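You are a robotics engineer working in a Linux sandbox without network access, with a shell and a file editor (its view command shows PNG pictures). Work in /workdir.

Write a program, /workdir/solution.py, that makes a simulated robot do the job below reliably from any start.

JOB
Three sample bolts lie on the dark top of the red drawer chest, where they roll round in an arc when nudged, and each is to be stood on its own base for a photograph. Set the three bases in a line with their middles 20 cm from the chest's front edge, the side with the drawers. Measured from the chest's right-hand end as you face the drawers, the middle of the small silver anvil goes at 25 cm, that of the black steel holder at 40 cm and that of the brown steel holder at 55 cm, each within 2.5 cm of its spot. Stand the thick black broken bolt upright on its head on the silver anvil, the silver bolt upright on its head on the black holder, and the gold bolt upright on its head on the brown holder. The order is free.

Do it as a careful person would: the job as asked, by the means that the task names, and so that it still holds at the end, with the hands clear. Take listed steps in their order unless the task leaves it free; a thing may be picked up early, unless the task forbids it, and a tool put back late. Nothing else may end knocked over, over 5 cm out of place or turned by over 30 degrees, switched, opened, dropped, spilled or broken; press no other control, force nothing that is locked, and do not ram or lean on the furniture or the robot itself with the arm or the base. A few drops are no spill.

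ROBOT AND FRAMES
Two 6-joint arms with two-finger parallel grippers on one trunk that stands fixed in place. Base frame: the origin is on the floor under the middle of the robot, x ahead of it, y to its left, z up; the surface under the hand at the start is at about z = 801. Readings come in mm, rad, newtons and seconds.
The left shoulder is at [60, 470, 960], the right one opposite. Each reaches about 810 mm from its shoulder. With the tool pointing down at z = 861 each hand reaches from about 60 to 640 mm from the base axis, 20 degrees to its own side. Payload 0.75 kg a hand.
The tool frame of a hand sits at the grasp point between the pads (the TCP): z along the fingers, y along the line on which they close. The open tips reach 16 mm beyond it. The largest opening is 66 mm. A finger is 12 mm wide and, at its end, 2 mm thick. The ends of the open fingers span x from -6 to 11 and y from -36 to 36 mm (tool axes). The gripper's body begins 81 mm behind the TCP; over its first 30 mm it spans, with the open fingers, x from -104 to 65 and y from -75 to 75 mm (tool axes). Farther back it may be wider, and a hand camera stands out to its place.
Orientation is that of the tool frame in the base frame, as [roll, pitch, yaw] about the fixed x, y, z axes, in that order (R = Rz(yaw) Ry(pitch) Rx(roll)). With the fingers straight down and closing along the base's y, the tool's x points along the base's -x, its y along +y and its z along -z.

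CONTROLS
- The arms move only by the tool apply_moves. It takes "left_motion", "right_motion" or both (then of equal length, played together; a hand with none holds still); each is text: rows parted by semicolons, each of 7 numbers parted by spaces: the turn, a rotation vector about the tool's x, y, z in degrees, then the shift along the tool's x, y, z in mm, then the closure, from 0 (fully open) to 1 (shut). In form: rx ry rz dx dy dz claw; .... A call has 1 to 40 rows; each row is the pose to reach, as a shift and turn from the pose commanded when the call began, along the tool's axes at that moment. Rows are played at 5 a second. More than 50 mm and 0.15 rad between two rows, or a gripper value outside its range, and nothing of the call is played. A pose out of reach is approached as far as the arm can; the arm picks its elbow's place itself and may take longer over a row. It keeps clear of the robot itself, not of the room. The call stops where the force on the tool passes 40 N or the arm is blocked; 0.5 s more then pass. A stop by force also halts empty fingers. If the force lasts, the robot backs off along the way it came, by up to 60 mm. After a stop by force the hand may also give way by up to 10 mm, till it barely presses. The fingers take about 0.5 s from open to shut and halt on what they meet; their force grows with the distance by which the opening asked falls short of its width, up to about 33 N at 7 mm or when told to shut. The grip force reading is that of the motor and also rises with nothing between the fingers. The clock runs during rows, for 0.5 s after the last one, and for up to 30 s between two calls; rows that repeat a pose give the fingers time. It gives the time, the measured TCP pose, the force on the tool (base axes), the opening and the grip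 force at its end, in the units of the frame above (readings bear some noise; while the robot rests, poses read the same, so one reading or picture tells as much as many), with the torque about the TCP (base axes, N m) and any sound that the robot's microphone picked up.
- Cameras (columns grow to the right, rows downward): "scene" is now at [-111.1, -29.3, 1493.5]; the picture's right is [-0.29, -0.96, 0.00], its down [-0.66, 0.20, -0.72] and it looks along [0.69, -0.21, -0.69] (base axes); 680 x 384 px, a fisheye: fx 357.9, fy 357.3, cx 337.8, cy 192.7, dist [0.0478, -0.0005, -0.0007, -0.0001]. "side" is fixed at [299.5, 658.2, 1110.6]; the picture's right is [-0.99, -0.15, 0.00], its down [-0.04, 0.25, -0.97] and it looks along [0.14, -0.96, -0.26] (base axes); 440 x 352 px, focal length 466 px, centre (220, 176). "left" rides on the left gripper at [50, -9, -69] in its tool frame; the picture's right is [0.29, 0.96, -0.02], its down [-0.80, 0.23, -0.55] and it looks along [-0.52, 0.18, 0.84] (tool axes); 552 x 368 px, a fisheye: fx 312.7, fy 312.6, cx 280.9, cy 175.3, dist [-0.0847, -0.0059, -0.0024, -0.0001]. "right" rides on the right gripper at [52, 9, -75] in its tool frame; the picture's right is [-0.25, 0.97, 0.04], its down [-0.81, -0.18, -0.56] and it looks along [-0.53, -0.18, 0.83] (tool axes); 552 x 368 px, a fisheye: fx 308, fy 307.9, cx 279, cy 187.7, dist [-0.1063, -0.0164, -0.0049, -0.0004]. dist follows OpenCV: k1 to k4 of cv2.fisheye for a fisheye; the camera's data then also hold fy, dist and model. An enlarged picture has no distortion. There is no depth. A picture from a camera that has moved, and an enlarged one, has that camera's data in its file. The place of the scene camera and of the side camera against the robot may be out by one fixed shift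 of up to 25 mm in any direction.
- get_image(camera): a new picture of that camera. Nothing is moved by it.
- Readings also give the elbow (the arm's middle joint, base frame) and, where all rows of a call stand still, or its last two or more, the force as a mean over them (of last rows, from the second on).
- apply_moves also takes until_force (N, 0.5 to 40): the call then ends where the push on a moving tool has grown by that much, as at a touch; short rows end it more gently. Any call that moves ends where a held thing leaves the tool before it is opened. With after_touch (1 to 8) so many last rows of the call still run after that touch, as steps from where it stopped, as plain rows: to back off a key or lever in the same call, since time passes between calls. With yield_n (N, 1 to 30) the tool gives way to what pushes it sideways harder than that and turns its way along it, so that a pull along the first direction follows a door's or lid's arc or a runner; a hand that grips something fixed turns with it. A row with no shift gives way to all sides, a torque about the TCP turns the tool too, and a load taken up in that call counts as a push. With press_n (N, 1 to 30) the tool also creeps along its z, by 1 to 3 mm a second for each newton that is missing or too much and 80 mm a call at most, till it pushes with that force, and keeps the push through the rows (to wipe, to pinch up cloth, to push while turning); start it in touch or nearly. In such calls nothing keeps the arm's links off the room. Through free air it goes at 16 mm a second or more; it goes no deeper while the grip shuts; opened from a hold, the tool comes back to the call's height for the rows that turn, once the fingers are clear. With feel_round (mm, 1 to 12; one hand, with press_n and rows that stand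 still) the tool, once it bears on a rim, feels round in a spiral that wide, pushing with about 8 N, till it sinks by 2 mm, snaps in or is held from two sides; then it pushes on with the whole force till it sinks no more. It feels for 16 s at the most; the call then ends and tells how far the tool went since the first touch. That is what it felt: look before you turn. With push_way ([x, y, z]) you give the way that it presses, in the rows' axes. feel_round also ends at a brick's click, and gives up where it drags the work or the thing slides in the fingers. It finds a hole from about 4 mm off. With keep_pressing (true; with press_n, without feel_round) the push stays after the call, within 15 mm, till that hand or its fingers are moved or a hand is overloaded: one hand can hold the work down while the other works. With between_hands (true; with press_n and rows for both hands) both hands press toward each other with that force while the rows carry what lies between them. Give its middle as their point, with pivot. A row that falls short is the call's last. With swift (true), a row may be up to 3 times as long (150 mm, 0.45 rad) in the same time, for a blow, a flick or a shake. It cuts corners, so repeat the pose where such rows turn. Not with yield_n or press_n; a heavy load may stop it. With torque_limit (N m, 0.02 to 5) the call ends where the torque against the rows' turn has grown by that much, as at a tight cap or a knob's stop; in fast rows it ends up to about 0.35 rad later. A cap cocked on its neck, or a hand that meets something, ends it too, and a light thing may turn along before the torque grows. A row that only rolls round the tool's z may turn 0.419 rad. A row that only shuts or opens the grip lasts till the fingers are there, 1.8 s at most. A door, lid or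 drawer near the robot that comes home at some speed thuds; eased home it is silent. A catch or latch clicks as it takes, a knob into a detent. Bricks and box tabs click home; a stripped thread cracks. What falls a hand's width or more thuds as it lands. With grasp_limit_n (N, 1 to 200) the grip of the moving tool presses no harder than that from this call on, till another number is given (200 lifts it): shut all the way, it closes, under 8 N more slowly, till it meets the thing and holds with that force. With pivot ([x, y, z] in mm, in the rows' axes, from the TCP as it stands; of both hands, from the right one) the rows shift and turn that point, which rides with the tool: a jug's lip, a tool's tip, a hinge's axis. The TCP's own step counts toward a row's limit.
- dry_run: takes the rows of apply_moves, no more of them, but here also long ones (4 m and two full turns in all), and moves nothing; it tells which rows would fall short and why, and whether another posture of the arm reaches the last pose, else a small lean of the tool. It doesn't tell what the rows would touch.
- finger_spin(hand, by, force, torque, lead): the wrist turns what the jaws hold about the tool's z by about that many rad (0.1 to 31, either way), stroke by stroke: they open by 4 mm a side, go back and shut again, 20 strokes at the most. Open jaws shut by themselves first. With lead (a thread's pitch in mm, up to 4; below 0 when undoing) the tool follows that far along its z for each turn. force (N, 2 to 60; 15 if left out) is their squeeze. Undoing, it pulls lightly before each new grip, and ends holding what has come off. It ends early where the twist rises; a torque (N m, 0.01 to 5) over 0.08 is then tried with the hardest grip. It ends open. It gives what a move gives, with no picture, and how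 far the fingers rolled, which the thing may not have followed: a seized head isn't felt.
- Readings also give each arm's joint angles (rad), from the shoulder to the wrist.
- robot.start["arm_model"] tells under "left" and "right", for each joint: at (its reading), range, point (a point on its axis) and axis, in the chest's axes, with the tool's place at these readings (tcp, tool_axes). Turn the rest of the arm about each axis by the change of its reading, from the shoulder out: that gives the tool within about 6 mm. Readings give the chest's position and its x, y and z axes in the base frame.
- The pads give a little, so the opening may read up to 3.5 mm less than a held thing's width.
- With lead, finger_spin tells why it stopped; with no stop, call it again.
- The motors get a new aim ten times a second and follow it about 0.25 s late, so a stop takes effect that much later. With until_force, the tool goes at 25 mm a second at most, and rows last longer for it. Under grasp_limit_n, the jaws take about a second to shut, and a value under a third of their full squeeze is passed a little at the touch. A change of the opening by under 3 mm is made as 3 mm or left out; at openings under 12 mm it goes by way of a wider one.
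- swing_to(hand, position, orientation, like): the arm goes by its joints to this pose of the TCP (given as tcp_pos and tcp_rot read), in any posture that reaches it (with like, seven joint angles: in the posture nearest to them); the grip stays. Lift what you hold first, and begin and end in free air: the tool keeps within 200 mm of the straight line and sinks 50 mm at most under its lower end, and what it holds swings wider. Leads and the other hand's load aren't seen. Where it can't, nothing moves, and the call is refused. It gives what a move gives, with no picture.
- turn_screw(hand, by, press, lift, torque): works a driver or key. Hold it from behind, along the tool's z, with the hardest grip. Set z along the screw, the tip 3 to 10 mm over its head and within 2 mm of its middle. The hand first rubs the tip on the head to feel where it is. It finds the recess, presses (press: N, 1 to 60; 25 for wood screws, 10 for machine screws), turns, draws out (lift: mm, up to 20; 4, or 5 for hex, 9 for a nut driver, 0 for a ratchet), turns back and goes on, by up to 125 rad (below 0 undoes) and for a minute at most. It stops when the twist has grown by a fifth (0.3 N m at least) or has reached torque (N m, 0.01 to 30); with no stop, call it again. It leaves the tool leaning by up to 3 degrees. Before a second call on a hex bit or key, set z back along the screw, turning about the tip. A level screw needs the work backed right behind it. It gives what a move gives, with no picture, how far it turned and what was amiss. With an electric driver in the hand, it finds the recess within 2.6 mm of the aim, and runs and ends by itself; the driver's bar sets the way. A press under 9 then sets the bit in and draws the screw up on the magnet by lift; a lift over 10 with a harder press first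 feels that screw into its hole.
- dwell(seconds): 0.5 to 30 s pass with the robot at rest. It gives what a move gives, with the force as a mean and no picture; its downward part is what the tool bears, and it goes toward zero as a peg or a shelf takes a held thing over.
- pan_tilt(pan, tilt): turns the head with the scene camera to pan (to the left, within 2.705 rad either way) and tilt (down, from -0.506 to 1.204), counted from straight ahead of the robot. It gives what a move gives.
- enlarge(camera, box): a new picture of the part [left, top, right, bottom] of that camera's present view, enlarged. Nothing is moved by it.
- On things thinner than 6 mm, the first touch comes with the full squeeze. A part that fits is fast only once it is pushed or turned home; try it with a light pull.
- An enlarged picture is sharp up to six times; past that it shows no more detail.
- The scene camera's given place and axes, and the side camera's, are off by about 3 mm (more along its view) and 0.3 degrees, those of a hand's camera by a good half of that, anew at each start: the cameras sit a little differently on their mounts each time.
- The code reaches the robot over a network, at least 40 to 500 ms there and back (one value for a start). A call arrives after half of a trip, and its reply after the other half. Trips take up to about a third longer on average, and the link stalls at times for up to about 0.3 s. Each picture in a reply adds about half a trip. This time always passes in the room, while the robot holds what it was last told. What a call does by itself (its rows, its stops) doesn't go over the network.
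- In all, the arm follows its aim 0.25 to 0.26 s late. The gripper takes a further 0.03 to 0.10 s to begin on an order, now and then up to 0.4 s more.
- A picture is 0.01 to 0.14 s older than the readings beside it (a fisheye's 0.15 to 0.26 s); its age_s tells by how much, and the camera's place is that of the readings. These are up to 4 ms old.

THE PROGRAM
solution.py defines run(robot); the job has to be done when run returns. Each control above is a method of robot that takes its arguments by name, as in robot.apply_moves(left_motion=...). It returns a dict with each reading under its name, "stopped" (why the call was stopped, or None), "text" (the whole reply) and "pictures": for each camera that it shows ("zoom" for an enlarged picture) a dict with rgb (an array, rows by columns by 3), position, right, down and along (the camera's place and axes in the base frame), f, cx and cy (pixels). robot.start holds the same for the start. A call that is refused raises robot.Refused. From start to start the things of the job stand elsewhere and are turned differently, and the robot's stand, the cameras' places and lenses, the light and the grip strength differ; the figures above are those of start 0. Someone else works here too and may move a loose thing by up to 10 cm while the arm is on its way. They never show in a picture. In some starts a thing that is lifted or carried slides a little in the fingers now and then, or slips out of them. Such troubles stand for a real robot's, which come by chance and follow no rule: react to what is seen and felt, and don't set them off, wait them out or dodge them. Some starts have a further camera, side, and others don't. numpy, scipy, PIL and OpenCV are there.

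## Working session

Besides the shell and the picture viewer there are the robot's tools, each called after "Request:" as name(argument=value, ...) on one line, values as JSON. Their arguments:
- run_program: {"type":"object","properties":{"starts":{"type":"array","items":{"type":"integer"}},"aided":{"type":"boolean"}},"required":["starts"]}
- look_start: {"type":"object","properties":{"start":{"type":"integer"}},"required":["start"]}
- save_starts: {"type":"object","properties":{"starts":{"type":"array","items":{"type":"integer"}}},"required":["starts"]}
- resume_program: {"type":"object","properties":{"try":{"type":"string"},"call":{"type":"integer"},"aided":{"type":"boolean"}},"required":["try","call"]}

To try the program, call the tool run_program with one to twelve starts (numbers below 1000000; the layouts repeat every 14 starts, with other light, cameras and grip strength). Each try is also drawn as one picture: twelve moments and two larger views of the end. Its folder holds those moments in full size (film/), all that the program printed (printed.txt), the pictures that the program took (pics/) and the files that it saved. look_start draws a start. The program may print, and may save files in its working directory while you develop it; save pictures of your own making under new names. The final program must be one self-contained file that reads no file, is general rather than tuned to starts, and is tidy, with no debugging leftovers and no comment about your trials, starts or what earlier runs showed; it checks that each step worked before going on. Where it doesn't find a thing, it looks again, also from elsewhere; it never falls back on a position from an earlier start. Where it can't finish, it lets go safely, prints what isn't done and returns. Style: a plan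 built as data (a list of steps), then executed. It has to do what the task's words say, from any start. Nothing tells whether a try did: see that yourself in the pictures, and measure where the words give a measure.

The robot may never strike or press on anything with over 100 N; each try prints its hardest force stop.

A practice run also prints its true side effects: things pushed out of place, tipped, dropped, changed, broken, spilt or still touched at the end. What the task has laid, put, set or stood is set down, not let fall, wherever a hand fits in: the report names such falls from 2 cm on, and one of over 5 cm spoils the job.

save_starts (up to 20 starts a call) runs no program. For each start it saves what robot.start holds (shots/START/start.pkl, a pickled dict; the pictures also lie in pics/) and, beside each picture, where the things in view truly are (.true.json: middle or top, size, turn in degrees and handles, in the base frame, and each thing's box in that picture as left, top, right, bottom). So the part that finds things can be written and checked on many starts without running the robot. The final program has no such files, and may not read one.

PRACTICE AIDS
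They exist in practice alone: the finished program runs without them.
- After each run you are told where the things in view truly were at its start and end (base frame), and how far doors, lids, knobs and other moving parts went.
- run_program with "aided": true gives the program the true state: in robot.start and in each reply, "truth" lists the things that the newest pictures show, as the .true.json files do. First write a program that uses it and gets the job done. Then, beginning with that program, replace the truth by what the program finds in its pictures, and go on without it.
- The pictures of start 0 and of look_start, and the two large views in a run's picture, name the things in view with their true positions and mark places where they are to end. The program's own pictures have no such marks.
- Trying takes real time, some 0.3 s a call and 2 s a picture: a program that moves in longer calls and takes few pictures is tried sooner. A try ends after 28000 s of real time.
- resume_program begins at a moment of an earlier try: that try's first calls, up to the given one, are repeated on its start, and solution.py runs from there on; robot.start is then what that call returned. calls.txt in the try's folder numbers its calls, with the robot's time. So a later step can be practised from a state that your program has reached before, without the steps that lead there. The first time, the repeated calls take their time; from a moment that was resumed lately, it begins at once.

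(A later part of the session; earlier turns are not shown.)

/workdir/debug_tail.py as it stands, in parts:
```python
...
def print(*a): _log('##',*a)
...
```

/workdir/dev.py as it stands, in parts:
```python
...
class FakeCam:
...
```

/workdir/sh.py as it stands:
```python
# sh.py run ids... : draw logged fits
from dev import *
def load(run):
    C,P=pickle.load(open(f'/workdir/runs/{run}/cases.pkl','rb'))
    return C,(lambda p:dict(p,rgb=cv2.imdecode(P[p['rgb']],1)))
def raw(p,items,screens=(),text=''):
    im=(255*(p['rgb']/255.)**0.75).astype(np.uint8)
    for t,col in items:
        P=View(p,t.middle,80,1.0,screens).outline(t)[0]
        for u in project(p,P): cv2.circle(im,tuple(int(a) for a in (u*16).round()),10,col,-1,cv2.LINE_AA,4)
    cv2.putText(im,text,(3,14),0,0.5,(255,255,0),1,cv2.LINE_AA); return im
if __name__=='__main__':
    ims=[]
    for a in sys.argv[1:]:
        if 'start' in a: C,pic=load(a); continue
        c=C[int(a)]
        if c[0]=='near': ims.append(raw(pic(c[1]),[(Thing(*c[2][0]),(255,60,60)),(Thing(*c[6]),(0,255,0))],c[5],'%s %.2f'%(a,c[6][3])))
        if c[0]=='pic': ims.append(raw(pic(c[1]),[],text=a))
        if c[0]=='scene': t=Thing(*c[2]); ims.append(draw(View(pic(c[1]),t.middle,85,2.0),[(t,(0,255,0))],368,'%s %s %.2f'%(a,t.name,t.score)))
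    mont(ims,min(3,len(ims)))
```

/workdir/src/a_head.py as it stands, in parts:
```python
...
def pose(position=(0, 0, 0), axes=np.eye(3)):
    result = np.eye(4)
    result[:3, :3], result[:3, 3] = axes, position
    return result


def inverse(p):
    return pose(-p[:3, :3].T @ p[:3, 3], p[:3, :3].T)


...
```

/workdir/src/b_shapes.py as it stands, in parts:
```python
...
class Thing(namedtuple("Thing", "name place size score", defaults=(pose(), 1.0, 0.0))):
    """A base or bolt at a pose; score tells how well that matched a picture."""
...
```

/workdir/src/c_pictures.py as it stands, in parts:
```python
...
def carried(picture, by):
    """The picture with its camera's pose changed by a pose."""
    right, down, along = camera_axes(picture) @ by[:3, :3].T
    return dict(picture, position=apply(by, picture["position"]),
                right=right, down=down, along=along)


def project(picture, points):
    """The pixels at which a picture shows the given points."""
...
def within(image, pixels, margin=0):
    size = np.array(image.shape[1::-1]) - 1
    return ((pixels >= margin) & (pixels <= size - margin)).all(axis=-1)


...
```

Request:
run_program(starts=[0,1,2,3])

```text
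start 0: the program ran to its end; ended at 423 s after 400 calls; force stops 0; side effects: none; picture: runs/008_start0/film.png
truly, at the start (base frame, mm): threaded bolt holder middle [531.0, -103.0, 825.0], turned 28.0 degrees; fixture chest top top [435.0, 382.0, 801.0], turned -90.0 degrees; m-twenty hex bolt middle [379.0, -238.0, 814.0], turned -90.0 degrees; small spare anvil middle [557.0, -362.0, 823.0], turned 145.0 degrees; broken bolt middle [404.0, -418.0, 817.0], turned -90.0 degrees; threaded bolt holder middle [559.0, 108.0, 821.0], turned -151.0 degrees; m-twenty hex bolt middle [400.0, 182.0, 814.0], turned -90.0 degrees; m-sixteen washer middle [594.0, -280.0, 803.0], turned -88.0 degrees; m-twenty wedges drawer middle [372.0, -293.0, 682.0], slid to 0.0 (shut 0.0, open 240.0); m-sixteen wedges drawer middle [327.0, 158.0, 682.0], slid to 47.1 (shut 0.0, open 240.0); wedge test plate middle [344.0, 52.0, 658.0], turned -90.0 degrees; wedge test plate middle [337.0, 159.0, 656.0], turned -90.0 degrees
truly, at the end (base frame, mm): threaded bolt holder middle [463.0, -120.0, 825.0], turned 26.0 degrees; fixture chest top top [435.0, 382.0, 801.0], turned -90.0 degrees; m-twenty hex bolt middle [463.0, -119.0, 885.0], turned -47.0 degrees; small spare anvil middle [463.0, -269.0, 824.0], turned 133.0 degrees; broken bolt middle [460.0, -270.0, 888.0], turned -70.0 degrees; threaded bolt holder middle [466.0, 25.0, 821.0], turned -160.0 degrees; m-twenty hex bolt middle [466.0, 24.0, 878.0], turned -133.0 degrees; impact record sheet middle [426.0, 582.0, 802.0], its own corners [[310.0, 442.0, 802.0], [520.0, 426.0, 801.0], [542.0, 722.0, 802.0], [332.0, 738.0, 802.0]], 100% lying open; m-twelve wedges drawer middle [376.0, 607.0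, 682.0], slid to 0.0 (shut 0.0, open 240.0); m-twenty wedges drawer middle [372.0, -293.0, 682.0], slid to 0.0 (shut 0.0, open 240.0); m-sixteen washer middle [594.0, -280.0, 803.0], turned -88.0 degrees; wedge test plate middle [333.0, 274.0, 655.0], turned -90.0 degrees
truly, parts that move: m-twenty wedges drawer slides from 0 (shut) to 240 (open) mm: 0 at the start, 0 to 0 on the way, 0 at the end; m-sixteen wedges drawer slides from 0 (shut) to 240 (open) mm: 47.1 at the start, 47.1 to 47.1 on the way, 47.1 at the end; m-twelve wedges drawer slides from 0 (shut) to 240 (open) mm: 0 at the start, 0 to 0 on the way, 0 at the end; m-twenty holders drawer slides from 0 (shut) to 240 (open) mm: 0 at the start, 0 to 0 on the way, 0 at the end
calls 400 t 421 real 930 the anvil is no longer in the right hand|the right arm stopped: stopped in row 1 (right hand): the held thing left the too|Done: each bolt stands on its base.

start 1: the program ran to its end; ended at 594 s after 408 calls; force stops 0; side effects: none; picture: runs/008_start1/film.png
truly, at the start (base frame, mm): threaded bolt holder middle [473.0, 2.0, 829.0], turned -108.0 degrees; fixture chest top top [481.0, 369.0, 805.0], turned -90.0 degrees; m-twenty hex bolt middle [431.0, -251.0, 818.0], turned -90.0 degrees; small spare anvil middle [559.0, -418.0, 828.0], turned 158.0 degrees; broken bolt middle [458.0, -431.0, 820.0], turned -90.0 degrees; threaded bolt holder middle [601.0, 161.0, 826.0], turned 178.0 degrees; m-twenty hex bolt middle [448.0, 169.0, 818.0], turned -90.0 degrees; m-sixteen wedges drawer middle [378.0, 143.0, 686.0], slid to 43.7 (shut 0.0, open 240.0); wedge test plate middle [396.0, 38.0, 661.0], turned -90.0 degrees; wedge test plate middle [389.0, 145.0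, 660.0], turned -90.0 degrees; wedge test plate middle [384.0, 260.0, 659.0], turned -90.0 degrees; m-sixteen washer middle [634.0, -310.0, 806.0], turned -113.0 degrees; m-twenty wedges drawer middle [425.0, -306.0, 686.0], slid to 0.0 (shut 0.0, open 240.0)
truly, at the end (base frame, mm): threaded bolt holder middle [517.0, -127.0, 830.0], turned -117.0 degrees; fixture chest top top [481.0, 369.0, 805.0], turned -90.0 degrees; m-twenty hex bolt middle [518.0, -126.0, 890.0], turned -53.0 degrees; small spare anvil middle [516.0, -278.0, 828.0], turned 179.0 degrees; broken bolt middle [511.0, -278.0, 893.0], turned -65.0 degrees; threaded bolt holder middle [514.0, 20.0, 826.0], turned 169.0 degrees; m-twenty hex bolt middle [515.0, 20.0, 882.0], turned -137.0 degrees; impact record sheet middle [469.0, 569.0, 805.0], its own corners [[355.0, 427.0, 805.0], [565.0, 414.0, 805.0], [583.0, 711.0, 805.0], [374.0, 724.0, 805.0]], 100% lying open; m-twelve wedges drawer middle [419.0, 594.0, 686.0], slid to 0.0 (shut 0.0, open 240.0); m-twenty wedges drawer middle [425.0, -306.0, 686.0], slid to 0.0 (shut 0.0, open 240.0); m-sixteen washer middle [634.0, -310.0, 806.0], turned -113.0 degrees; wedge test plate middle [384.0, 260.0, 659.0], turned -90.0 degrees
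truly, parts that move: m-sixteen wedges drawer slides from 0 (shut) to 240 (open) mm: 43.7 at the start, 43.7 to 43.7 on the way, 43.7 at the end; m-twenty wedges drawer slides from 0 (shut) to 240 (open) mm: 0 at the start, 0 to 0 on the way, 0 at the end; m-twelve wedges drawer slides from 0 (shut) to 240 (open) mm: 0 at the start, 0 to 0 on the way, 0 at the end; m-twenty holders drawer slides from 0 (shut) to 240 (open) mm: 41.9 at the start, 41.9 to 41.9 on the way, 41.9 at the end; m-sixteen holders drawer slides from 0 (shut) to 240 (open) mm: 0 at the start, 0 to 0 on the way, 0 at the end
calls 408 t 589 real 1236 the anvil is not where it was|Done: each bolt stands on its base.

start 2: the program ran to its end; ended at 707 s after 617 calls; force stops 0; side effects: none; picture: runs/008_start2/film.png
truly, at the start (base frame, mm): threaded bolt holder middle [555.0, -68.0, 816.0], turned 81.0 degrees; fixture chest top top [405.0, 429.0, 792.0], turned -87.0 degrees; m-twenty hex bolt middle [381.0, -193.0, 805.0], turned -87.0 degrees; small spare anvil middle [513.0, -426.0, 816.0], turned -7.0 degrees; broken bolt middle [415.0, -371.0, 808.0], turned -87.0 degrees; threaded bolt holder middle [437.0, 150.0, 813.0], turned 91.0 degrees; m-twenty hex bolt middle [381.0, 228.0, 805.0], turned -87.0 degrees; m-sixteen washer middle [573.0, -233.0, 794.0], turned -81.0 degrees; m-sixteen wedges drawer middle [355.0, 201.0, 673.0], slid to 0.0 (shut 0.0, open 240.0); m-twenty wedges drawer middle [335.0, -250.0, 673.0], slid to 41.5 (shut 0.0, open 240.0); wedge test plate middle [341.0, -255.0, 647.0], turned -87.0 degrees; wedge test plate middle [342.0, -367.0, 649.0], turned -87.0 degrees; wedge test plate middle [330.0, -137.0, 646.0],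 turned -87.0 degrees
truly, at the end (base frame, mm): threaded bolt holder middle [461.0, -69.0, 816.0], turned 79.0 degrees; fixture chest top top [405.0, 429.0, 792.0], turned -87.0 degrees; m-twenty hex bolt middle [460.0, -68.0, 877.0], turned -49.0 degrees; small spare anvil middle [472.0, -219.0, 816.0], turned 22.0 degrees; broken bolt middle [471.0, -220.0, 883.0], turned -56.0 degrees; threaded bolt holder middle [454.0, 82.0, 813.0], turned 91.0 degrees; m-twenty hex bolt middle [455.0, 82.0, 869.0], turned -130.0 degrees; impact record sheet middle [385.0, 628.0, 793.0], its own corners [[277.0, 482.0, 793.0], [487.0, 477.0, 792.0], [493.0, 774.0, 793.0], [284.0, 779.0, 793.0]], 100% lying open; m-twelve wedges drawer middle [290.0, 649.0, 673.0], slid to 44.1 (shut 0.0, open 240.0); wedge test plate middle [342.0, -367.0, 649.0], turned -87.0 degrees; m-twenty wedges drawer middle [335.0, -250.0, 673.0], slid to 41.5 (shut 0.0, open 240.0); m-sixteen washer middle [573.0, -233.0, 794.0], turned -81.0 degrees; wedge test plate middle [341.0, -255.0, 647.0], turned -87.0 degrees
truly, parts that move: m-sixteen wedges drawer slides from 0 (shut) to 240 (open) mm: 0 at the start, 0 to 0 on the way, 0 at the end; m-twenty wedges drawer slides from 0 (shut) to 240 (open) mm: 41.5 at the start, 41.5 to 41.5 on the way, 41.5 at the end; m-twelve wedges drawer slides from 0 (shut) to 240 (open) mm: 44.1 at the start, 44.1 to 44.1 on the way, 44.1 at the end; m-sixteen holders drawer slides from 0 (shut) to 240 (open) mm: 0 at the start, 0 to 0 on the way, 0 at the end; m-sixteen washers drawer slides from 0 (shut) to 240 (open) mm: 0 at the start, 0 to 0 on the way, 0 at the end
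calls 617 t 704 real 1532 the black holder is not where it was|the black holder is not where it was|the black holder is not where it was|the anvil is not where it was|Done: each bolt stands on its base.

start 3: the program ran to its end; ended at 287 s after 250 calls; force stops 0; side effects: none; picture: runs/008_start3/film.png
truly, at the start (base frame, mm): threaded bolt holder middle [456.0, -58.0, 834.0], turned -67.0 degrees; fixture chest top top [494.0, 306.0, 809.0], turned -96.0 degrees; m-twenty hex bolt middle [379.0, -306.0, 822.0], turned -96.0 degrees; small spare anvil middle [491.0, -520.0, 831.0], turned -135.0 degrees; broken bolt middle [387.0, -487.0, 825.0], turned -96.0 degrees; threaded bolt holder middle [556.0, 88.0, 830.0], turned 143.0 degrees; m-twenty hex bolt middle [441.0, 110.0, 822.0], turned -96.0 degrees; impact record sheet middle [504.0, 506.0, 810.0], its own corners [[376.0, 377.0, 810.0], [583.0, 342.0, 809.0], [633.0, 635.0, 810.0], [426.0, 670.0, 810.0]], 100% lying open; m-twelve wedges drawer middle [456.0, 536.0, 690.0], slid to 0.0 (shut 0.0, open 240.0); m-sixteen washer middle [584.0, -358.0, 811.0], turned -73.0 degrees; m-twenty wedges drawer middle [339.0, -357.0, 690.0], slid to 27.8 (shut 0.0, open 240.0); wiping rag middle [551.0, 951.0, 813.0], its own corners [[472.0, 1073.0, 813.0], [444.0, 858.0, 813.0], [623.0, 833.0, 813.0], [651.0, 1048.0, 813.0]], 100% lying open; cloth tray middle [549.0, 954.0, 819.0], turned -96.0 degrees; wedge test plate middle [329.0, -473.0, 666.0], turned -96.0 degrees
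truly, at the end (base frame, mm): threaded bolt holder middle [414.0, -212.0, 834.0], turned -87.0 degrees; fixture chest top top [494.0, 306.0, 809.0], turned -96.0 degrees; m-twenty hex bolt middle [379.0, -306.0, 822.0], turned -96.0 degrees; small spare anvil middle [491.0, -520.0, 831.0], turned -135.0 degrees; broken bolt middle [387.0, -487.0, 825.0], turned -96.0 degrees; threaded bolt holder middle [556.0, 88.0, 830.0], turned 143.0 degrees; m-twenty hex bolt middle [441.0, 110.0, 822.0], turned -96.0 degrees; impact record sheet middle [504.0, 506.0, 810.0], its own corners [[376.0, 377.0, 810.0], [583.0, 342.0, 809.0], [633.0, 635.0, 810.0], [426.0, 670.0, 810.0]], 100% lying open; wedge test plate middle [329.0, -473.0, 666.0], turned -96.0 degrees; m-twenty wedges drawer middle [339.0, -357.0, 690.0], slid to 27.8 (shut 0.0, open 240.0); m-twelve wedges drawer middle [456.0, 536.0, 690.0], slid to 0.0 (shut 0.0, open 240.0); m-sixteen washer middle [584.0, -358.0, 811.0], turned -73.0 degrees; wedge test plate middle [350.0, -244.0, 663.0], turned -96.0 degrees
truly, parts that move: m-twelve wedges drawer slides from 0 (shut) to 240 (open) mm: 0 at the start, 0 to 0 on the way, 0 at the end; m-twenty wedges drawer slides from 0 (shut) to 240 (open) mm: 27.8 at the start, 27.8 to 27.8 on the way, 27.8 at the end; m-sixteen wedges drawer slides from 0 (shut) to 240 (open) mm: 0 at the start, 0 to 0 on the way, 0 at the end; m-sixteen holders drawer slides from 0 (shut) to 240 (open) mm: 0 at the start, 0 to 0 on the way, 0 at the end; m-twenty holders drawer slides from 0 (shut) to 240 (open) mm: 0 at the start, 0 to 0 on the way, 0 at the end
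calls 250 t 286 real 695 the black holder is not where the plan expects it|the black holder is not where it was|the black holder is not where it was|the black holder is not where it was|the black holder is not where it was|the black holder is not where it was|the black holder is not where it was|the black holder is not where it was|the black holder is not where it was|the black holder is not where it was|the black holder is not where it was|the black holder is not where it was|the black holder is not where it was|the black holder is not where it was|Not done: the anvil does not stand on its spot; the black holder does not stand o
```

```bash
cd /workdir && ls runs/008_start3 && W=200 ./lg 008_start3 0 135 '##|!!|survey|fit#|hand (T|F)|scene#' | grep -v False.\\[ | head -50
```

```text
calls.txt
cases.pkl
film
film.png
log.txt
pics
printed.txt
solution.py
 4.9 scene#29 broken bolt lying 0.55 True [99 100 19]
 4.9 scene#30 broken bolt lying 0.54 True [99 100 19]
 4.9 scene#31 silver bolt lying 0.50 True [79 280 16]
 4.9 scene#34 gold bolt lying 0.55 True [100 701 16]
 4.9 survey anvil 0.55 [248 77 0] black 0.71 [168 535 0] broke 0.55 [99 100 19] brown 0.70 [253 689 0] gold 0.55 [100 701 16] silve 0.50 [79 280 16] missing set()
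 4.9 ## set the black holder on its spot
 30.2 fit#41 sight black holder reach 48 score 0.69 d [-46.1 -7.5 11.3] rot [2.2 0.3 0.]
 30.2 hand True right shift [45.6 11.2 -10.7] twist [1.5 1.5 -0.5]
 33.3 fit#46 sight black holder reach 48 score 0.70 d [1.2 -1.7 -0.] rot [0.1 0.1 0.]
 33.3 hand True right shift [44.1 13. -10.7] twist [1.6 1.5 -0.6]
 36.4 fit#51 sight black holder reach 20 score 0.78 d [-1.2 -1.1 -0.4] rot [-0.2 0.1 0.]
 36.4 hand True right shift [45.2 13.9 -10.4] twist [1.5 1.2 -0.5]
 40.9 fit#58 sight black holder reach 12 score 0.79 d [-0.1 1. 1.1] rot [0.1 -0. 0.]
 40.9 hand True right shift [45.3 12.9 -11.5] twist [1.6 1.3 -0.5]
 43.5 fit#63 sight black holder reach 10 score 0.79 d [-1.3 0.1 -0.1] rot [-0.1 0.2 -0.]
 43.5 hand True right shift [46.5 12.8 -11.3] twist [1.7 1.1 -0.6]
 48.8 fit#70 held black holder reach 13 score 0.80 d [0. 0.1 -0.7] rot [0.4 -0.1 -0.2]
 51.3 fit#74 held black holder reach 13 score 0.78 d [0.1 0.2 0.5] rot [0.1 -0.1 -0.1]
 73.0 survey anvil 0.56 [248 77 0] black 0.70 [142 377 0] d[-60.3 -17.5 0.] broke 0.54 [99 100 19] brown 0.70 [253 690 0] gold 0.55 [99 701 16] silve 0.53 [79 280 16] missing set()
 73.0 ## the black holder is not where the plan expects it
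 73.0 survey anvil 0.56 [248 77 0] black 0.71 [142 377 0] broke 0.53 [99 100 19] brown 0.70 [253 690 0] gold 0.52 [99 701 16] silve 0.51 [79 280 16] missing set()
 73.0 ## set the black holder on its spot
 85.4 fit#122 sight black holder reach 48 score 0.59 d [66.8 15.7 -0.9] rot [0.1 0.2 -0.]
 85.4 hand False right shift [46.5 12.8 -11.3] twist [1.7 1.1 -0.6]
 85.4 ## the black holder is not where it was
 90.3 survey anvil 0.56 [248 77 0] black 0.71 [142 377 0] broke 0.54 [99 99 19] brown 0.70 [253 690 0] gold 0.55 [99 701 16] silve 0.52 [79 280 16] missing set()
 90.3 ## set the black holder on its spot
 99.6 fit#139 sight black holder reach 48 score 0.58 d [66. 15.5 -2.3] rot [0. -0.6 -0.]
 99.6 hand False right shift [46.5 12.8 -11.3] twist [1.7 1.1 -0.6]
 99.6 ## the black holder is not where it was
104.5 survey anvil 0.56 [248 77 0] black 0.71 [142 377 0] broke 0.54 [99 99 19] brown 0.71 [253 690 0] gold 0.56 [99 701 16] silve 0.51 [79 280 16] missing set()
104.5 ## set the black holder on its spot
114.1 fit#156 sight black holder reach 48 score 0.20 d [52.8 13. 5.4] rot [5. -5.4 -0.1]
114.1 hand False right shift [46.5 12.8 -11.3] twist [1.7 1.1 -0.6]
114.1 ## the black holder is not where it was
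118.9 survey anvil 0.55 [248 77 0] black 0.71 [142 377 0] broke 0.53 [99 99 19] brown 0.70 [253 690 0] gold 0.55 [99 701 16] silve 0.51 [79 280 16] missing set()
118.9 ## set the black holder on its spot
128.7 fit#173 sight black holder reach 48 score 0.57 d [66.8 16.5 -0.3] rot [-0. 0.4 -0.]
128.7 hand False right shift [46.5 12.8 -11.3] twist [1.7 1.1 -0.6]
128.7 ## the black holder is not where it was
133.5 survey anvil 0.56 [248 77 0] black 0.71 [142 377 0] broke 0.53 [99 99 19] brown 0.71 [253 690 0] gold 0.56 [99 701 16] silve 0.52 [79 280 16] missing set()
133.5 ## set the black holder on its spot
```

View /workdir/runs/008_start1/film.png

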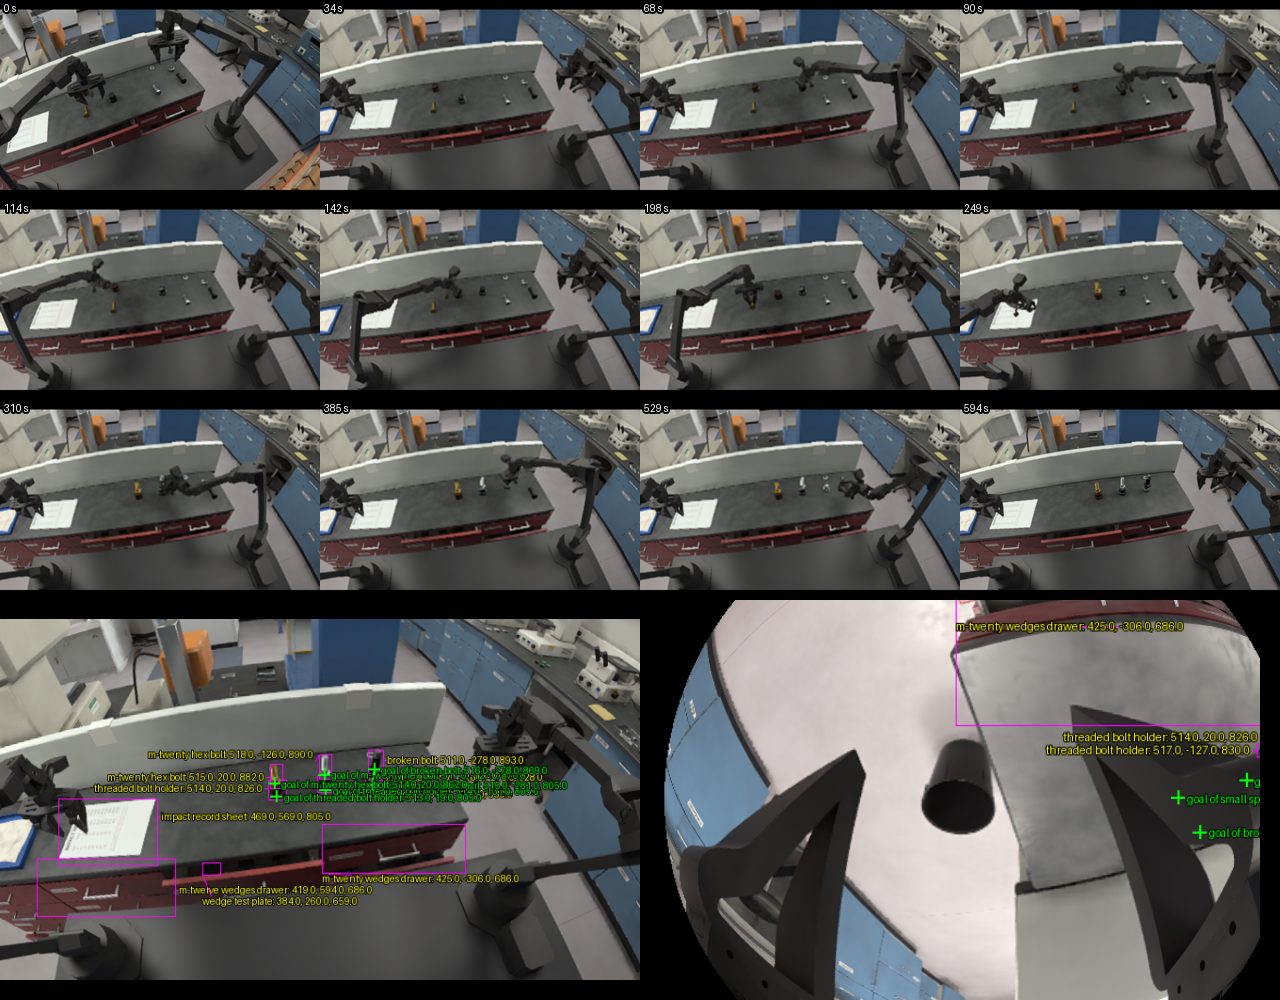

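```bash
cd /workdir && for s in 0 1 2; do echo == $s; W=175 ./lg 008_start$s 0 999 '##|!!|score 0.[0-4]|reach (48|36|30)| d\[|hand False' | sed 's/survey.* \([a-z]* 0\.[0-9]* \[[^]]*\] d\[[^]]*\]\).*/SURVEY \1/; s/ rot .*//; s/ shift.*//'; done
```

```text
== 0
 6.0 ## set the black holder on its spot
 29.9 fit#43 sight black holder reach 48 score 0.72 d [-7.1 -17.3 -7.4]
 32.6 fit#48 sight black holder reach 48 score 0.72 d [-0.7 0.9 -0.3]
 72.6 ## set the brown holder on its spot
 79.6 fit#105 sight brown holder reach 48 score 0.77 d [-9.8 -25.8 1.6]
 82.7 fit#110 sight brown holder reach 48 score 0.77 d [2.5 -0.6 0.1]
120.1 SURVEY brown 0.74 [203 547 0] d[2.9 -3.5 0.]
120.1 ## stand the gold bolt on the brown holder
127.3 fit#164 sight gold bolt reach 48 score 0.67 d [10.1 10.3 -8.5]
130.1 fit#169 sight gold bolt reach 48 score 0.69 d [0.3 0.9 0.6]
151.4 fit#199 sight brown holder reach 36 score 0.71 d [-28.5 -13.3 3.7]
200.8 ## stand the silver bolt on the black holder
207.6 fit#279 sight silver bolt reach 48 score 0.57 d [-2.7 -2.6 5.5]
228.3 fit#308 sight black holder reach 36 score 0.67 d [12. 5.1 -4.]
273.3 ## set the anvil on its spot
280.9 fit#381 sight anvil reach 48 score 0.49 d [-0.8 -6.7 9.1]
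298.1 ## the anvil is no longer in the right hand
299.3 !! call 279 apply_moves stopped in row 1 (right hand): the held thing left the tool; the commanded pose is now the measured one ['stopped in row 1 (right hand): the held
299.3 ## the right arm stopped: stopped in row 1 (right hand): the held thing left the tool; the commanded pose is now the measured one
306.6 ## set the anvil on its spot
313.9 fit#429 sight anvil reach 48 score 0.57 d [-12. 2.1 -5.2]
350.2 ## stand the broken bolt on the anvil
356.7 fit#483 sight broken bolt reach 48 score 0.65 d [-4.3 3.3 6.2]
378.4 fit#513 sight anvil reach 36 score 0.60 d [10.6 -2.6 -10.7]
420.8 SURVEY broke 0.68 [198 250 45] d[-2.8 -1.1 0.]
420.8 ## Done: each bolt stands on its base.
== 1
 7.2 ## set the black holder on its spot
 38.7 fit#44 sight black holder reach 48 score 0.72 d [4.5 10.3 -5.9]
 42.5 fit#49 sight black holder reach 48 score 0.70 d [-1. -0.6 -0.3]
 98.9 SURVEY black 0.71 [203 401 0] d[2.5 1.4 0.]
 98.9 ## set the brown holder on its spot
109.4 fit#108 sight brown holder reach 48 score 0.75 d [-2.2 21.1 -2.4]
113.2 fit#113 sight brown holder reach 48 score 0.75 d [-0.8 -1.4 0.9]
164.7 SURVEY brown 0.74 [201 547 0] d[0.8 -2.7 0.]
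164.7 ## stand the gold bolt on the brown holder
175.9 fit#169 sight gold bolt reach 48 score 0.74 d [3.9 7.6 4.2]
206.7 fit#200 sight brown holder reach 36 score 0.74 d [5. -3.2 -3.1]
250.6 ## stand the silver bolt on the black holder
260.9 fit#254 sight silver bolt reach 48 score 0.48 d [-9.3 7.5 -9.5]
265.4 fit#259 sight silver bolt reach 48 score 0.58 d [-0.7 -1.5 15.1]
271.2 fit#265 sight silver bolt reach 48 score 0.54 d [0.1 2.4 -1.1]
298.4 fit#294 sight black holder reach 36 score 0.75 d [20.1 -14.8 -5.]
303.2 fit#300 sight black holder reach 14 score 0.45 d [4.5 7. -1.1]
309.3 fit#307 sight black holder reach 5 score 0.30 d [-3.3 1.8 -2.6]
309.3 hand False right
334.4 fit#339 sight black holder reach 5 score 0.49 d [-1.5 0.1 -0.2]
350.5 ## set the anvil on its spot
358.1 fit#360 sight anvil reach 48 score 0.58 d [-13.9 8. 2.9]
361.8 fit#365 sight anvil reach 48 score 0.55 d [-1.1 -0.5 0.1]
406.8 SURVEY anvil 0.52 [199 251 0] d[-0.6 1.4 0.]
406.8 ## stand the broken bolt on the anvil
416.7 fit#417 sight broken bolt reach 48 score 0.66 d [-2.4 6.1 6.2]
445.7 fit#447 sight anvil reach 36 score 0.56 d [11.8 -25.9 -5.4]
450.2 fit#453 sight anvil reach 14 score 0.00 d [0. 0. 0.]
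450.2 hand False right
450.2 ## the anvil is not where it was
487.5 SURVEY broke 0.63 [109 73 19] d[11.7 -25.7 -0.]
487.5 ## stand the broken bolt on the anvil
497.2 fit#490 sight broken bolt reach 48 score 0.72 d [-11.9 26.5 5.9]
501.4 fit#495 sight broken bolt reach 48 score 0.66 d [-0.5 -1. -0.7]
528.8 fit#524 sight anvil reach 36 score 0.37 d [-7.6 35. 5.4]
528.8 hand False right
534.2 fit#531 sight anvil reach 36 score 0.54 d [10.6 -23.6 -6.8]
543.7 fit#543 sight anvil reach 5 score 0.00 d [0. 0. 0.]
543.7 hand False right
551.2 fit#552 sight anvil reach 5 score 0.24 d [0.7 1.8 0.4]
551.2 hand False right
556.1 fit#559 sight anvil reach 5 score 0.36 d [1.4 2. 1.6]
562.4 fit#567 sight anvil reach 5 score 0.40 d [1.4 0.8 0.2]
572.4 fit#578 sight anvil reach 5 score 0.31 d [1.1 0.4 -0.]
589.0 SURVEY broke 0.63 [194 251 45] d[-5.3 -0.1 0.]
589.0 ## Done: each bolt stands on its base.
== 2
 6.1 ## set the black holder on its spot
 30.8 fit#42 sight black holder reach 48 score 0.65 d [6.8 -0.8 -5.7]
 80.5 SURVEY black 0.74 [201 399 0] d[1.4 -1. 0.]
 80.5 ## set the brown holder on its spot
 87.9 fit#108 sight brown holder reach 48 score 0.62 d [4.2 -10.6 -2.6]
128.6 SURVEY brown 0.77 [202 550 0] d[2. -0.3 0.]
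128.6 ## stand the gold bolt on the brown holder
136.2 fit#163 sight gold bolt reach 48 score 0.59 d [4.3 -3.6 -2.8]
159.6 fit#193 sight brown holder reach 36 score 0.66 d [-5.7 3.4 -1.2]
197.0 ## stand the silver bolt on the black holder
204.4 fit#253 sight silver bolt reach 48 score 0.56 d [6.1 -5. -7.6]
207.3 fit#258 sight silver bolt reach 48 score 0.58 d [-1. 0.1 -0.4]
213.8 fit#268 sight silver bolt reach 12 score 0.49 d [-0.6 0.3 0.2]
229.8 fit#288 sight black holder reach 36 score 0.67 d [-18.5 12.5 7.2]
233.6 fit#294 sight black holder reach 14 score 0.08 d [20. -11.6 0.8]
233.6 hand False right
233.6 ## the black holder is not where it was
269.3 SURVEY silve 0.64 [63 295 16] d[-15.4 13.9 -0.]
269.3 ## stand the silver bolt on the black holder
277.1 fit#336 sight silver bolt reach 48 score 0.60 d [20.5 -13.5 -9.2]
280.2 fit#341 sight silver bolt reach 48 score 0.56 d [0.4 -0.2 1.3]
303.1 fit#371 sight black holder reach 36 score 0.59 d [-15.5 12. 7.5]
307.9 fit#378 sight black holder reach 14 score 0.32 d [7.1 5.3 -2.3]
307.9 hand False right
307.9 ## the black holder is not where it was
344.1 SURVEY silve 0.63 [50 310 16] d[-13.9 14. 0.]
344.1 ## stand the silver bolt on the black holder
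351.9 fit#420 sight silver bolt reach 48 score 0.55 d [22.3 -14.7 -9.1]
354.9 fit#425 sight silver bolt reach 48 score 0.56 d [0.6 0.9 0.8]
378.0 fit#455 sight black holder reach 36 score 0.20 d [17.6 -39.9 8.5]
378.0 hand False right
381.1 fit#461 sight black holder reach 36 score 0.67 d [14. 42.8 17.7]
381.1 hand False right
384.4 fit#467 sight black holder reach 36 score 0.46 d [-14.8 20.7 3.5]
389.7 fit#474 sight black holder reach 14 score 0.00 d [0. 0. 0.]
389.7 hand False right
389.7 ## the black holder is not where it was
423.8 SURVEY silve 0.58 [40 336 16] d[-11.3 22.3 0.]
423.8 ## stand the silver bolt on the black holder
431.7 fit#514 sight silver bolt reach 48 score 0.52 d [16.3 -24.9 -8.3]
434.8 fit#519 sight silver bolt reach 48 score 0.54 d [-0.2 0.4 0.7]
441.2 fit#529 sight silver bolt reach 12 score 0.41 d [-0.7 -0.4 -0.6]
456.2 fit#548 sight black holder reach 36 score 0.66 d [-15.6 10.9 7.5]
497.4 SURVEY silve 0.62 [200 400 48] d[-1.9 0.9 0.]
497.4 ## set the anvil on its spot
503.5 fit#613 sight anvil reach 48 score 0.52 d [14.7 -11.3 -1.6]
506.3 fit#618 sight anvil reach 48 score 0.53 d [-1.2 -0.8 0.2]
513.0 fit#628 sight anvil reach 12 score 0.48 d [1.1 0.4 -0.2]
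515.9 fit#633 sight anvil reach 10 score 0.46 d [-0.5 -0.1 0.6]
548.2 SURVEY anvil 0.59 [204 249 0] d[4.2 -0.8 0.]
548.2 ## stand the broken bolt on the anvil
555.3 fit#675 sight broken bolt reach 48 score 0.62 d [-3.2 -5.4 -4.5]
580.3 fit#707 sight anvil reach 36 score 0.49 d [-19.2 12.6 7.2]
585.7 fit#714 sight anvil reach 14 score 0.00 d [0. 0. 0.]
585.7 hand False right
585.7 ## the anvil is not where it was
622.3 SURVEY broke 0.65 [86 117 19] d[-12.6 16.6 0.]
622.3 ## stand the broken bolt on the anvil
629.2 fit#757 sight broken bolt reach 48 score 0.59 d [28.7 -16.6 -14.5]
632.3 fit#762 sight broken bolt reach 48 score 0.62 d [0.3 -0.4 0.7]
655.1 fit#792 sight anvil reach 36 score 0.36 d [-2.2 39.5 1.3]
655.1 hand False right
658.3 fit#798 sight anvil reach 36 score 0.64 d [-9.3 27.6 5.6]
665.8 fit#810 sight anvil reach 5 score 0.21 d [1.5 -1. 1.8]
665.8 hand False right
674.4 fit#825 sight anvil reach 5 score 0.48 d [-0.5 0. 0.7]
679.3 fit#833 sight anvil reach 5 score 0.41 d [-0.2 0.7 -0.4]
690.2 fit#847 sight anvil reach 5 score 0.40 d [-1.5 -1.3 0.2]
704.5 ## Done: each bolt stands on its base.
```

```bash
cd /workdir && python sh.py 008_start1 300 453 524 559 578 008_start2 288 294 707 847
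```

```text
(no output)
```

View /workdir/m1.png

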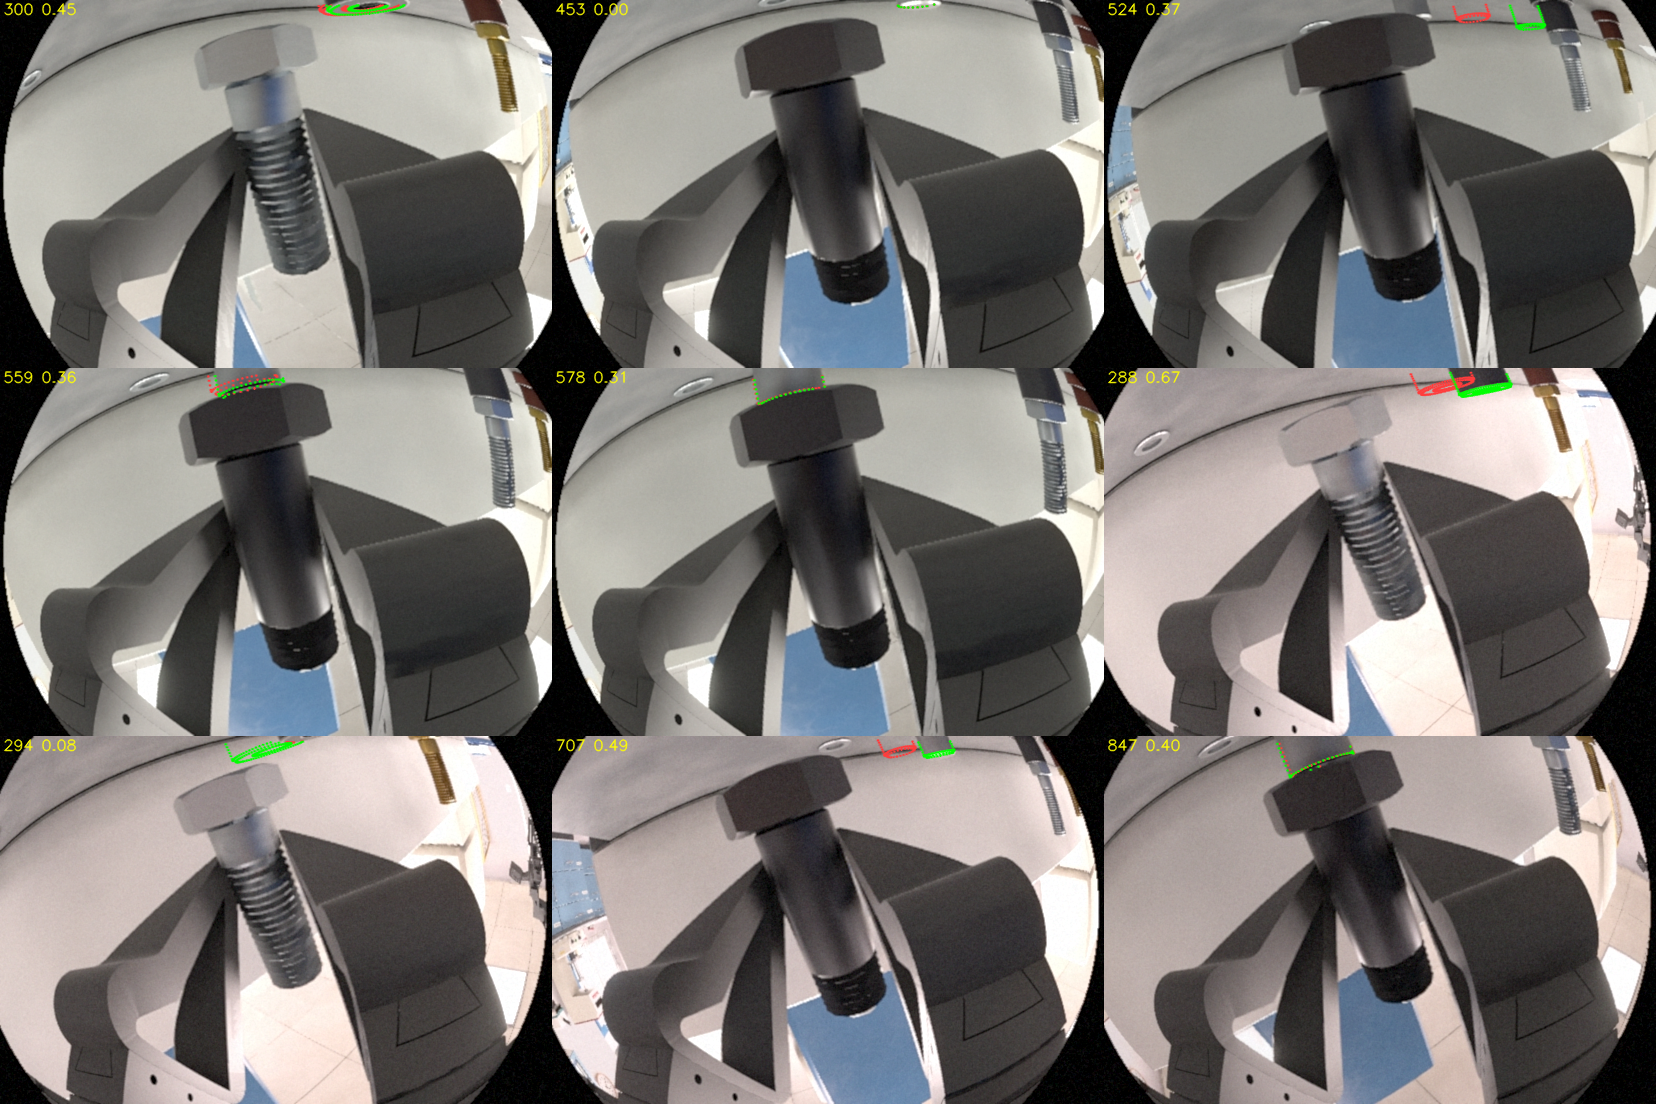

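```bash
cd /workdir && cat > t4.py <<'EOF'
from sh import *
import json
W=pickle.load(open('worlds.pkl','rb'))
for s in W:
    T=FakeCam(s).T; t={a[0]:Thing(*a) for a in W[s][1]}
    st=pickle.load(open(f'shots/{s}/start.pkl','rb')); out=[]
    for side in('left','right'):
        p=st['pictures'][side]; R=pose(st[side+'_tcp_pos'],Rotation.from_euler('xyz',st[side+'_tcp_rot']).as_matrix()); p=carried(p,inverse(R))
        xs=np.arange(0,120.); out.append([int(xs[within(p['rgb'],project(p,np.c_[xs,0*xs+y*(1 if side=='left' else -1),0*xs+z]))].max()) for y,z in((0,18),(40,18),(-40,18),(0,90))])
    print(s,np.array(T['anvil']['size']),'est %.1f %.1f'%(40*t['anvil'].size,45*t['anvil'].size),T['black']['size'][2],'%.1f'%(48*t['black holder'].size),T['brown']['size'][2],'%.1f'%(40*t['brown holder'].size),np.array(T['broken']['size']),out)
EOF
python t4.py; cat runs/008_start1/calls.txt | sed -n '385,400p' | cut -c1-80
```

```text
0 [39. 39. 44.] est 39.6 44.6 48.0 47.5 40.0 39.5 [42. 36. 85.] [[52, 72, 43, 51], [59, 78, 52, 62]]
1 [41. 41. 46.] est 40.3 45.4 49.0 48.2 41.0 40.1 [42. 36. 85.] [[56, 80, 45, 55], [43, 63, 37, 40]]
2 [43. 43. 49.] est 42.8 48.2 49.0 47.9 41.0 39.8 [42. 36. 85.] [[58, 85, 46, 59], [47, 76, 33, 38]]
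3 [38. 38. 43.] est 38.0 42.7 50.0 49.6 42.0 41.2 [42. 36. 85.] [[44, 67, 32, 33], [62, 89, 50, 63]]
4 [41. 41. 47.] est 41.4 46.5 49.0 48.0 41.0 39.9 [42. 36. 85.] [[62, 83, 53, 68], [49, 71, 42, 49]]
5 [43. 43. 49.] est 42.6 48.0 47.0 46.2 39.0 38.5 [42. 36. 85.] [[55, 73, 51, 57], [61, 83, 53, 64]]
6 [40. 40. 45.] est 39.9 44.9 48.0 47.2 40.0 39.2 [42. 36. 85.] [[51, 70, 46, 50], [52, 69, 47, 50]]
7 [41. 41. 46.] est 40.6 45.7 47.0 46.7 40.0 38.9 [42. 36. 85.] [[57, 78, 48, 57], [49, 75, 37, 47]]
8 [42. 42. 47.] est 41.8 47.0 46.0 46.0 39.0 38.2 [42. 36. 85.] [[48, 68, 40, 48], [45, 66, 38, 37]]
9 [37. 37. 42.] est 37.0 41.6 49.0 48.2 41.0 40.0 [42. 36. 85.] [[58, 86, 45, 65], [57, 85, 46, 57]]
10 [39. 39. 44.] est 39.2 44.1 49.0 48.5 41.0 40.3 [42. 36. 85.] [[42, 57, 39, 36], [61, 86, 50, 61]]
11 [37. 37. 42.] est 37.2 41.9 48.0 47.8 40.0 39.7 [42. 36. 85.] [[55, 84, 41, 60], [57, 83, 44, 55]]
12 [38. 38. 43.] est 38.1 42.9 46.0 46.0 39.0 38.3 [42. 36. 85.] [[46, 70, 35, 38], [45, 63, 38, 38]]
13 [38. 38. 43.] est 37.8 42.5 49.0 48.0 41.0 39.9 [42. 36. 85.] [[48, 71, 38, 45], [52, 83, 38, 45]]
17 [38. 38. 43.] est 37.7 42.5 50.0 49.2 42.0 41.0 [42. 36. 85.] [[53, 76, 44, 52], [50, 69, 42, 44]]
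385 562.4 s dwell
386 562.8 s get_image
387 564.5 s apply_moves
388 565.8 s apply_moves
389 567.2 s apply_moves
390 568.5 s apply_moves
391 569.8 s apply_moves
392 571.0 s apply_moves
393 572.4 s dwell
394 572.9 s get_image
395 575.1 s apply_moves
396 576.6 s apply_moves
397 578.3 s apply_moves
398 581.7 s apply_moves
399 583.5 s swing_to
400 585.4 s swing_to
```

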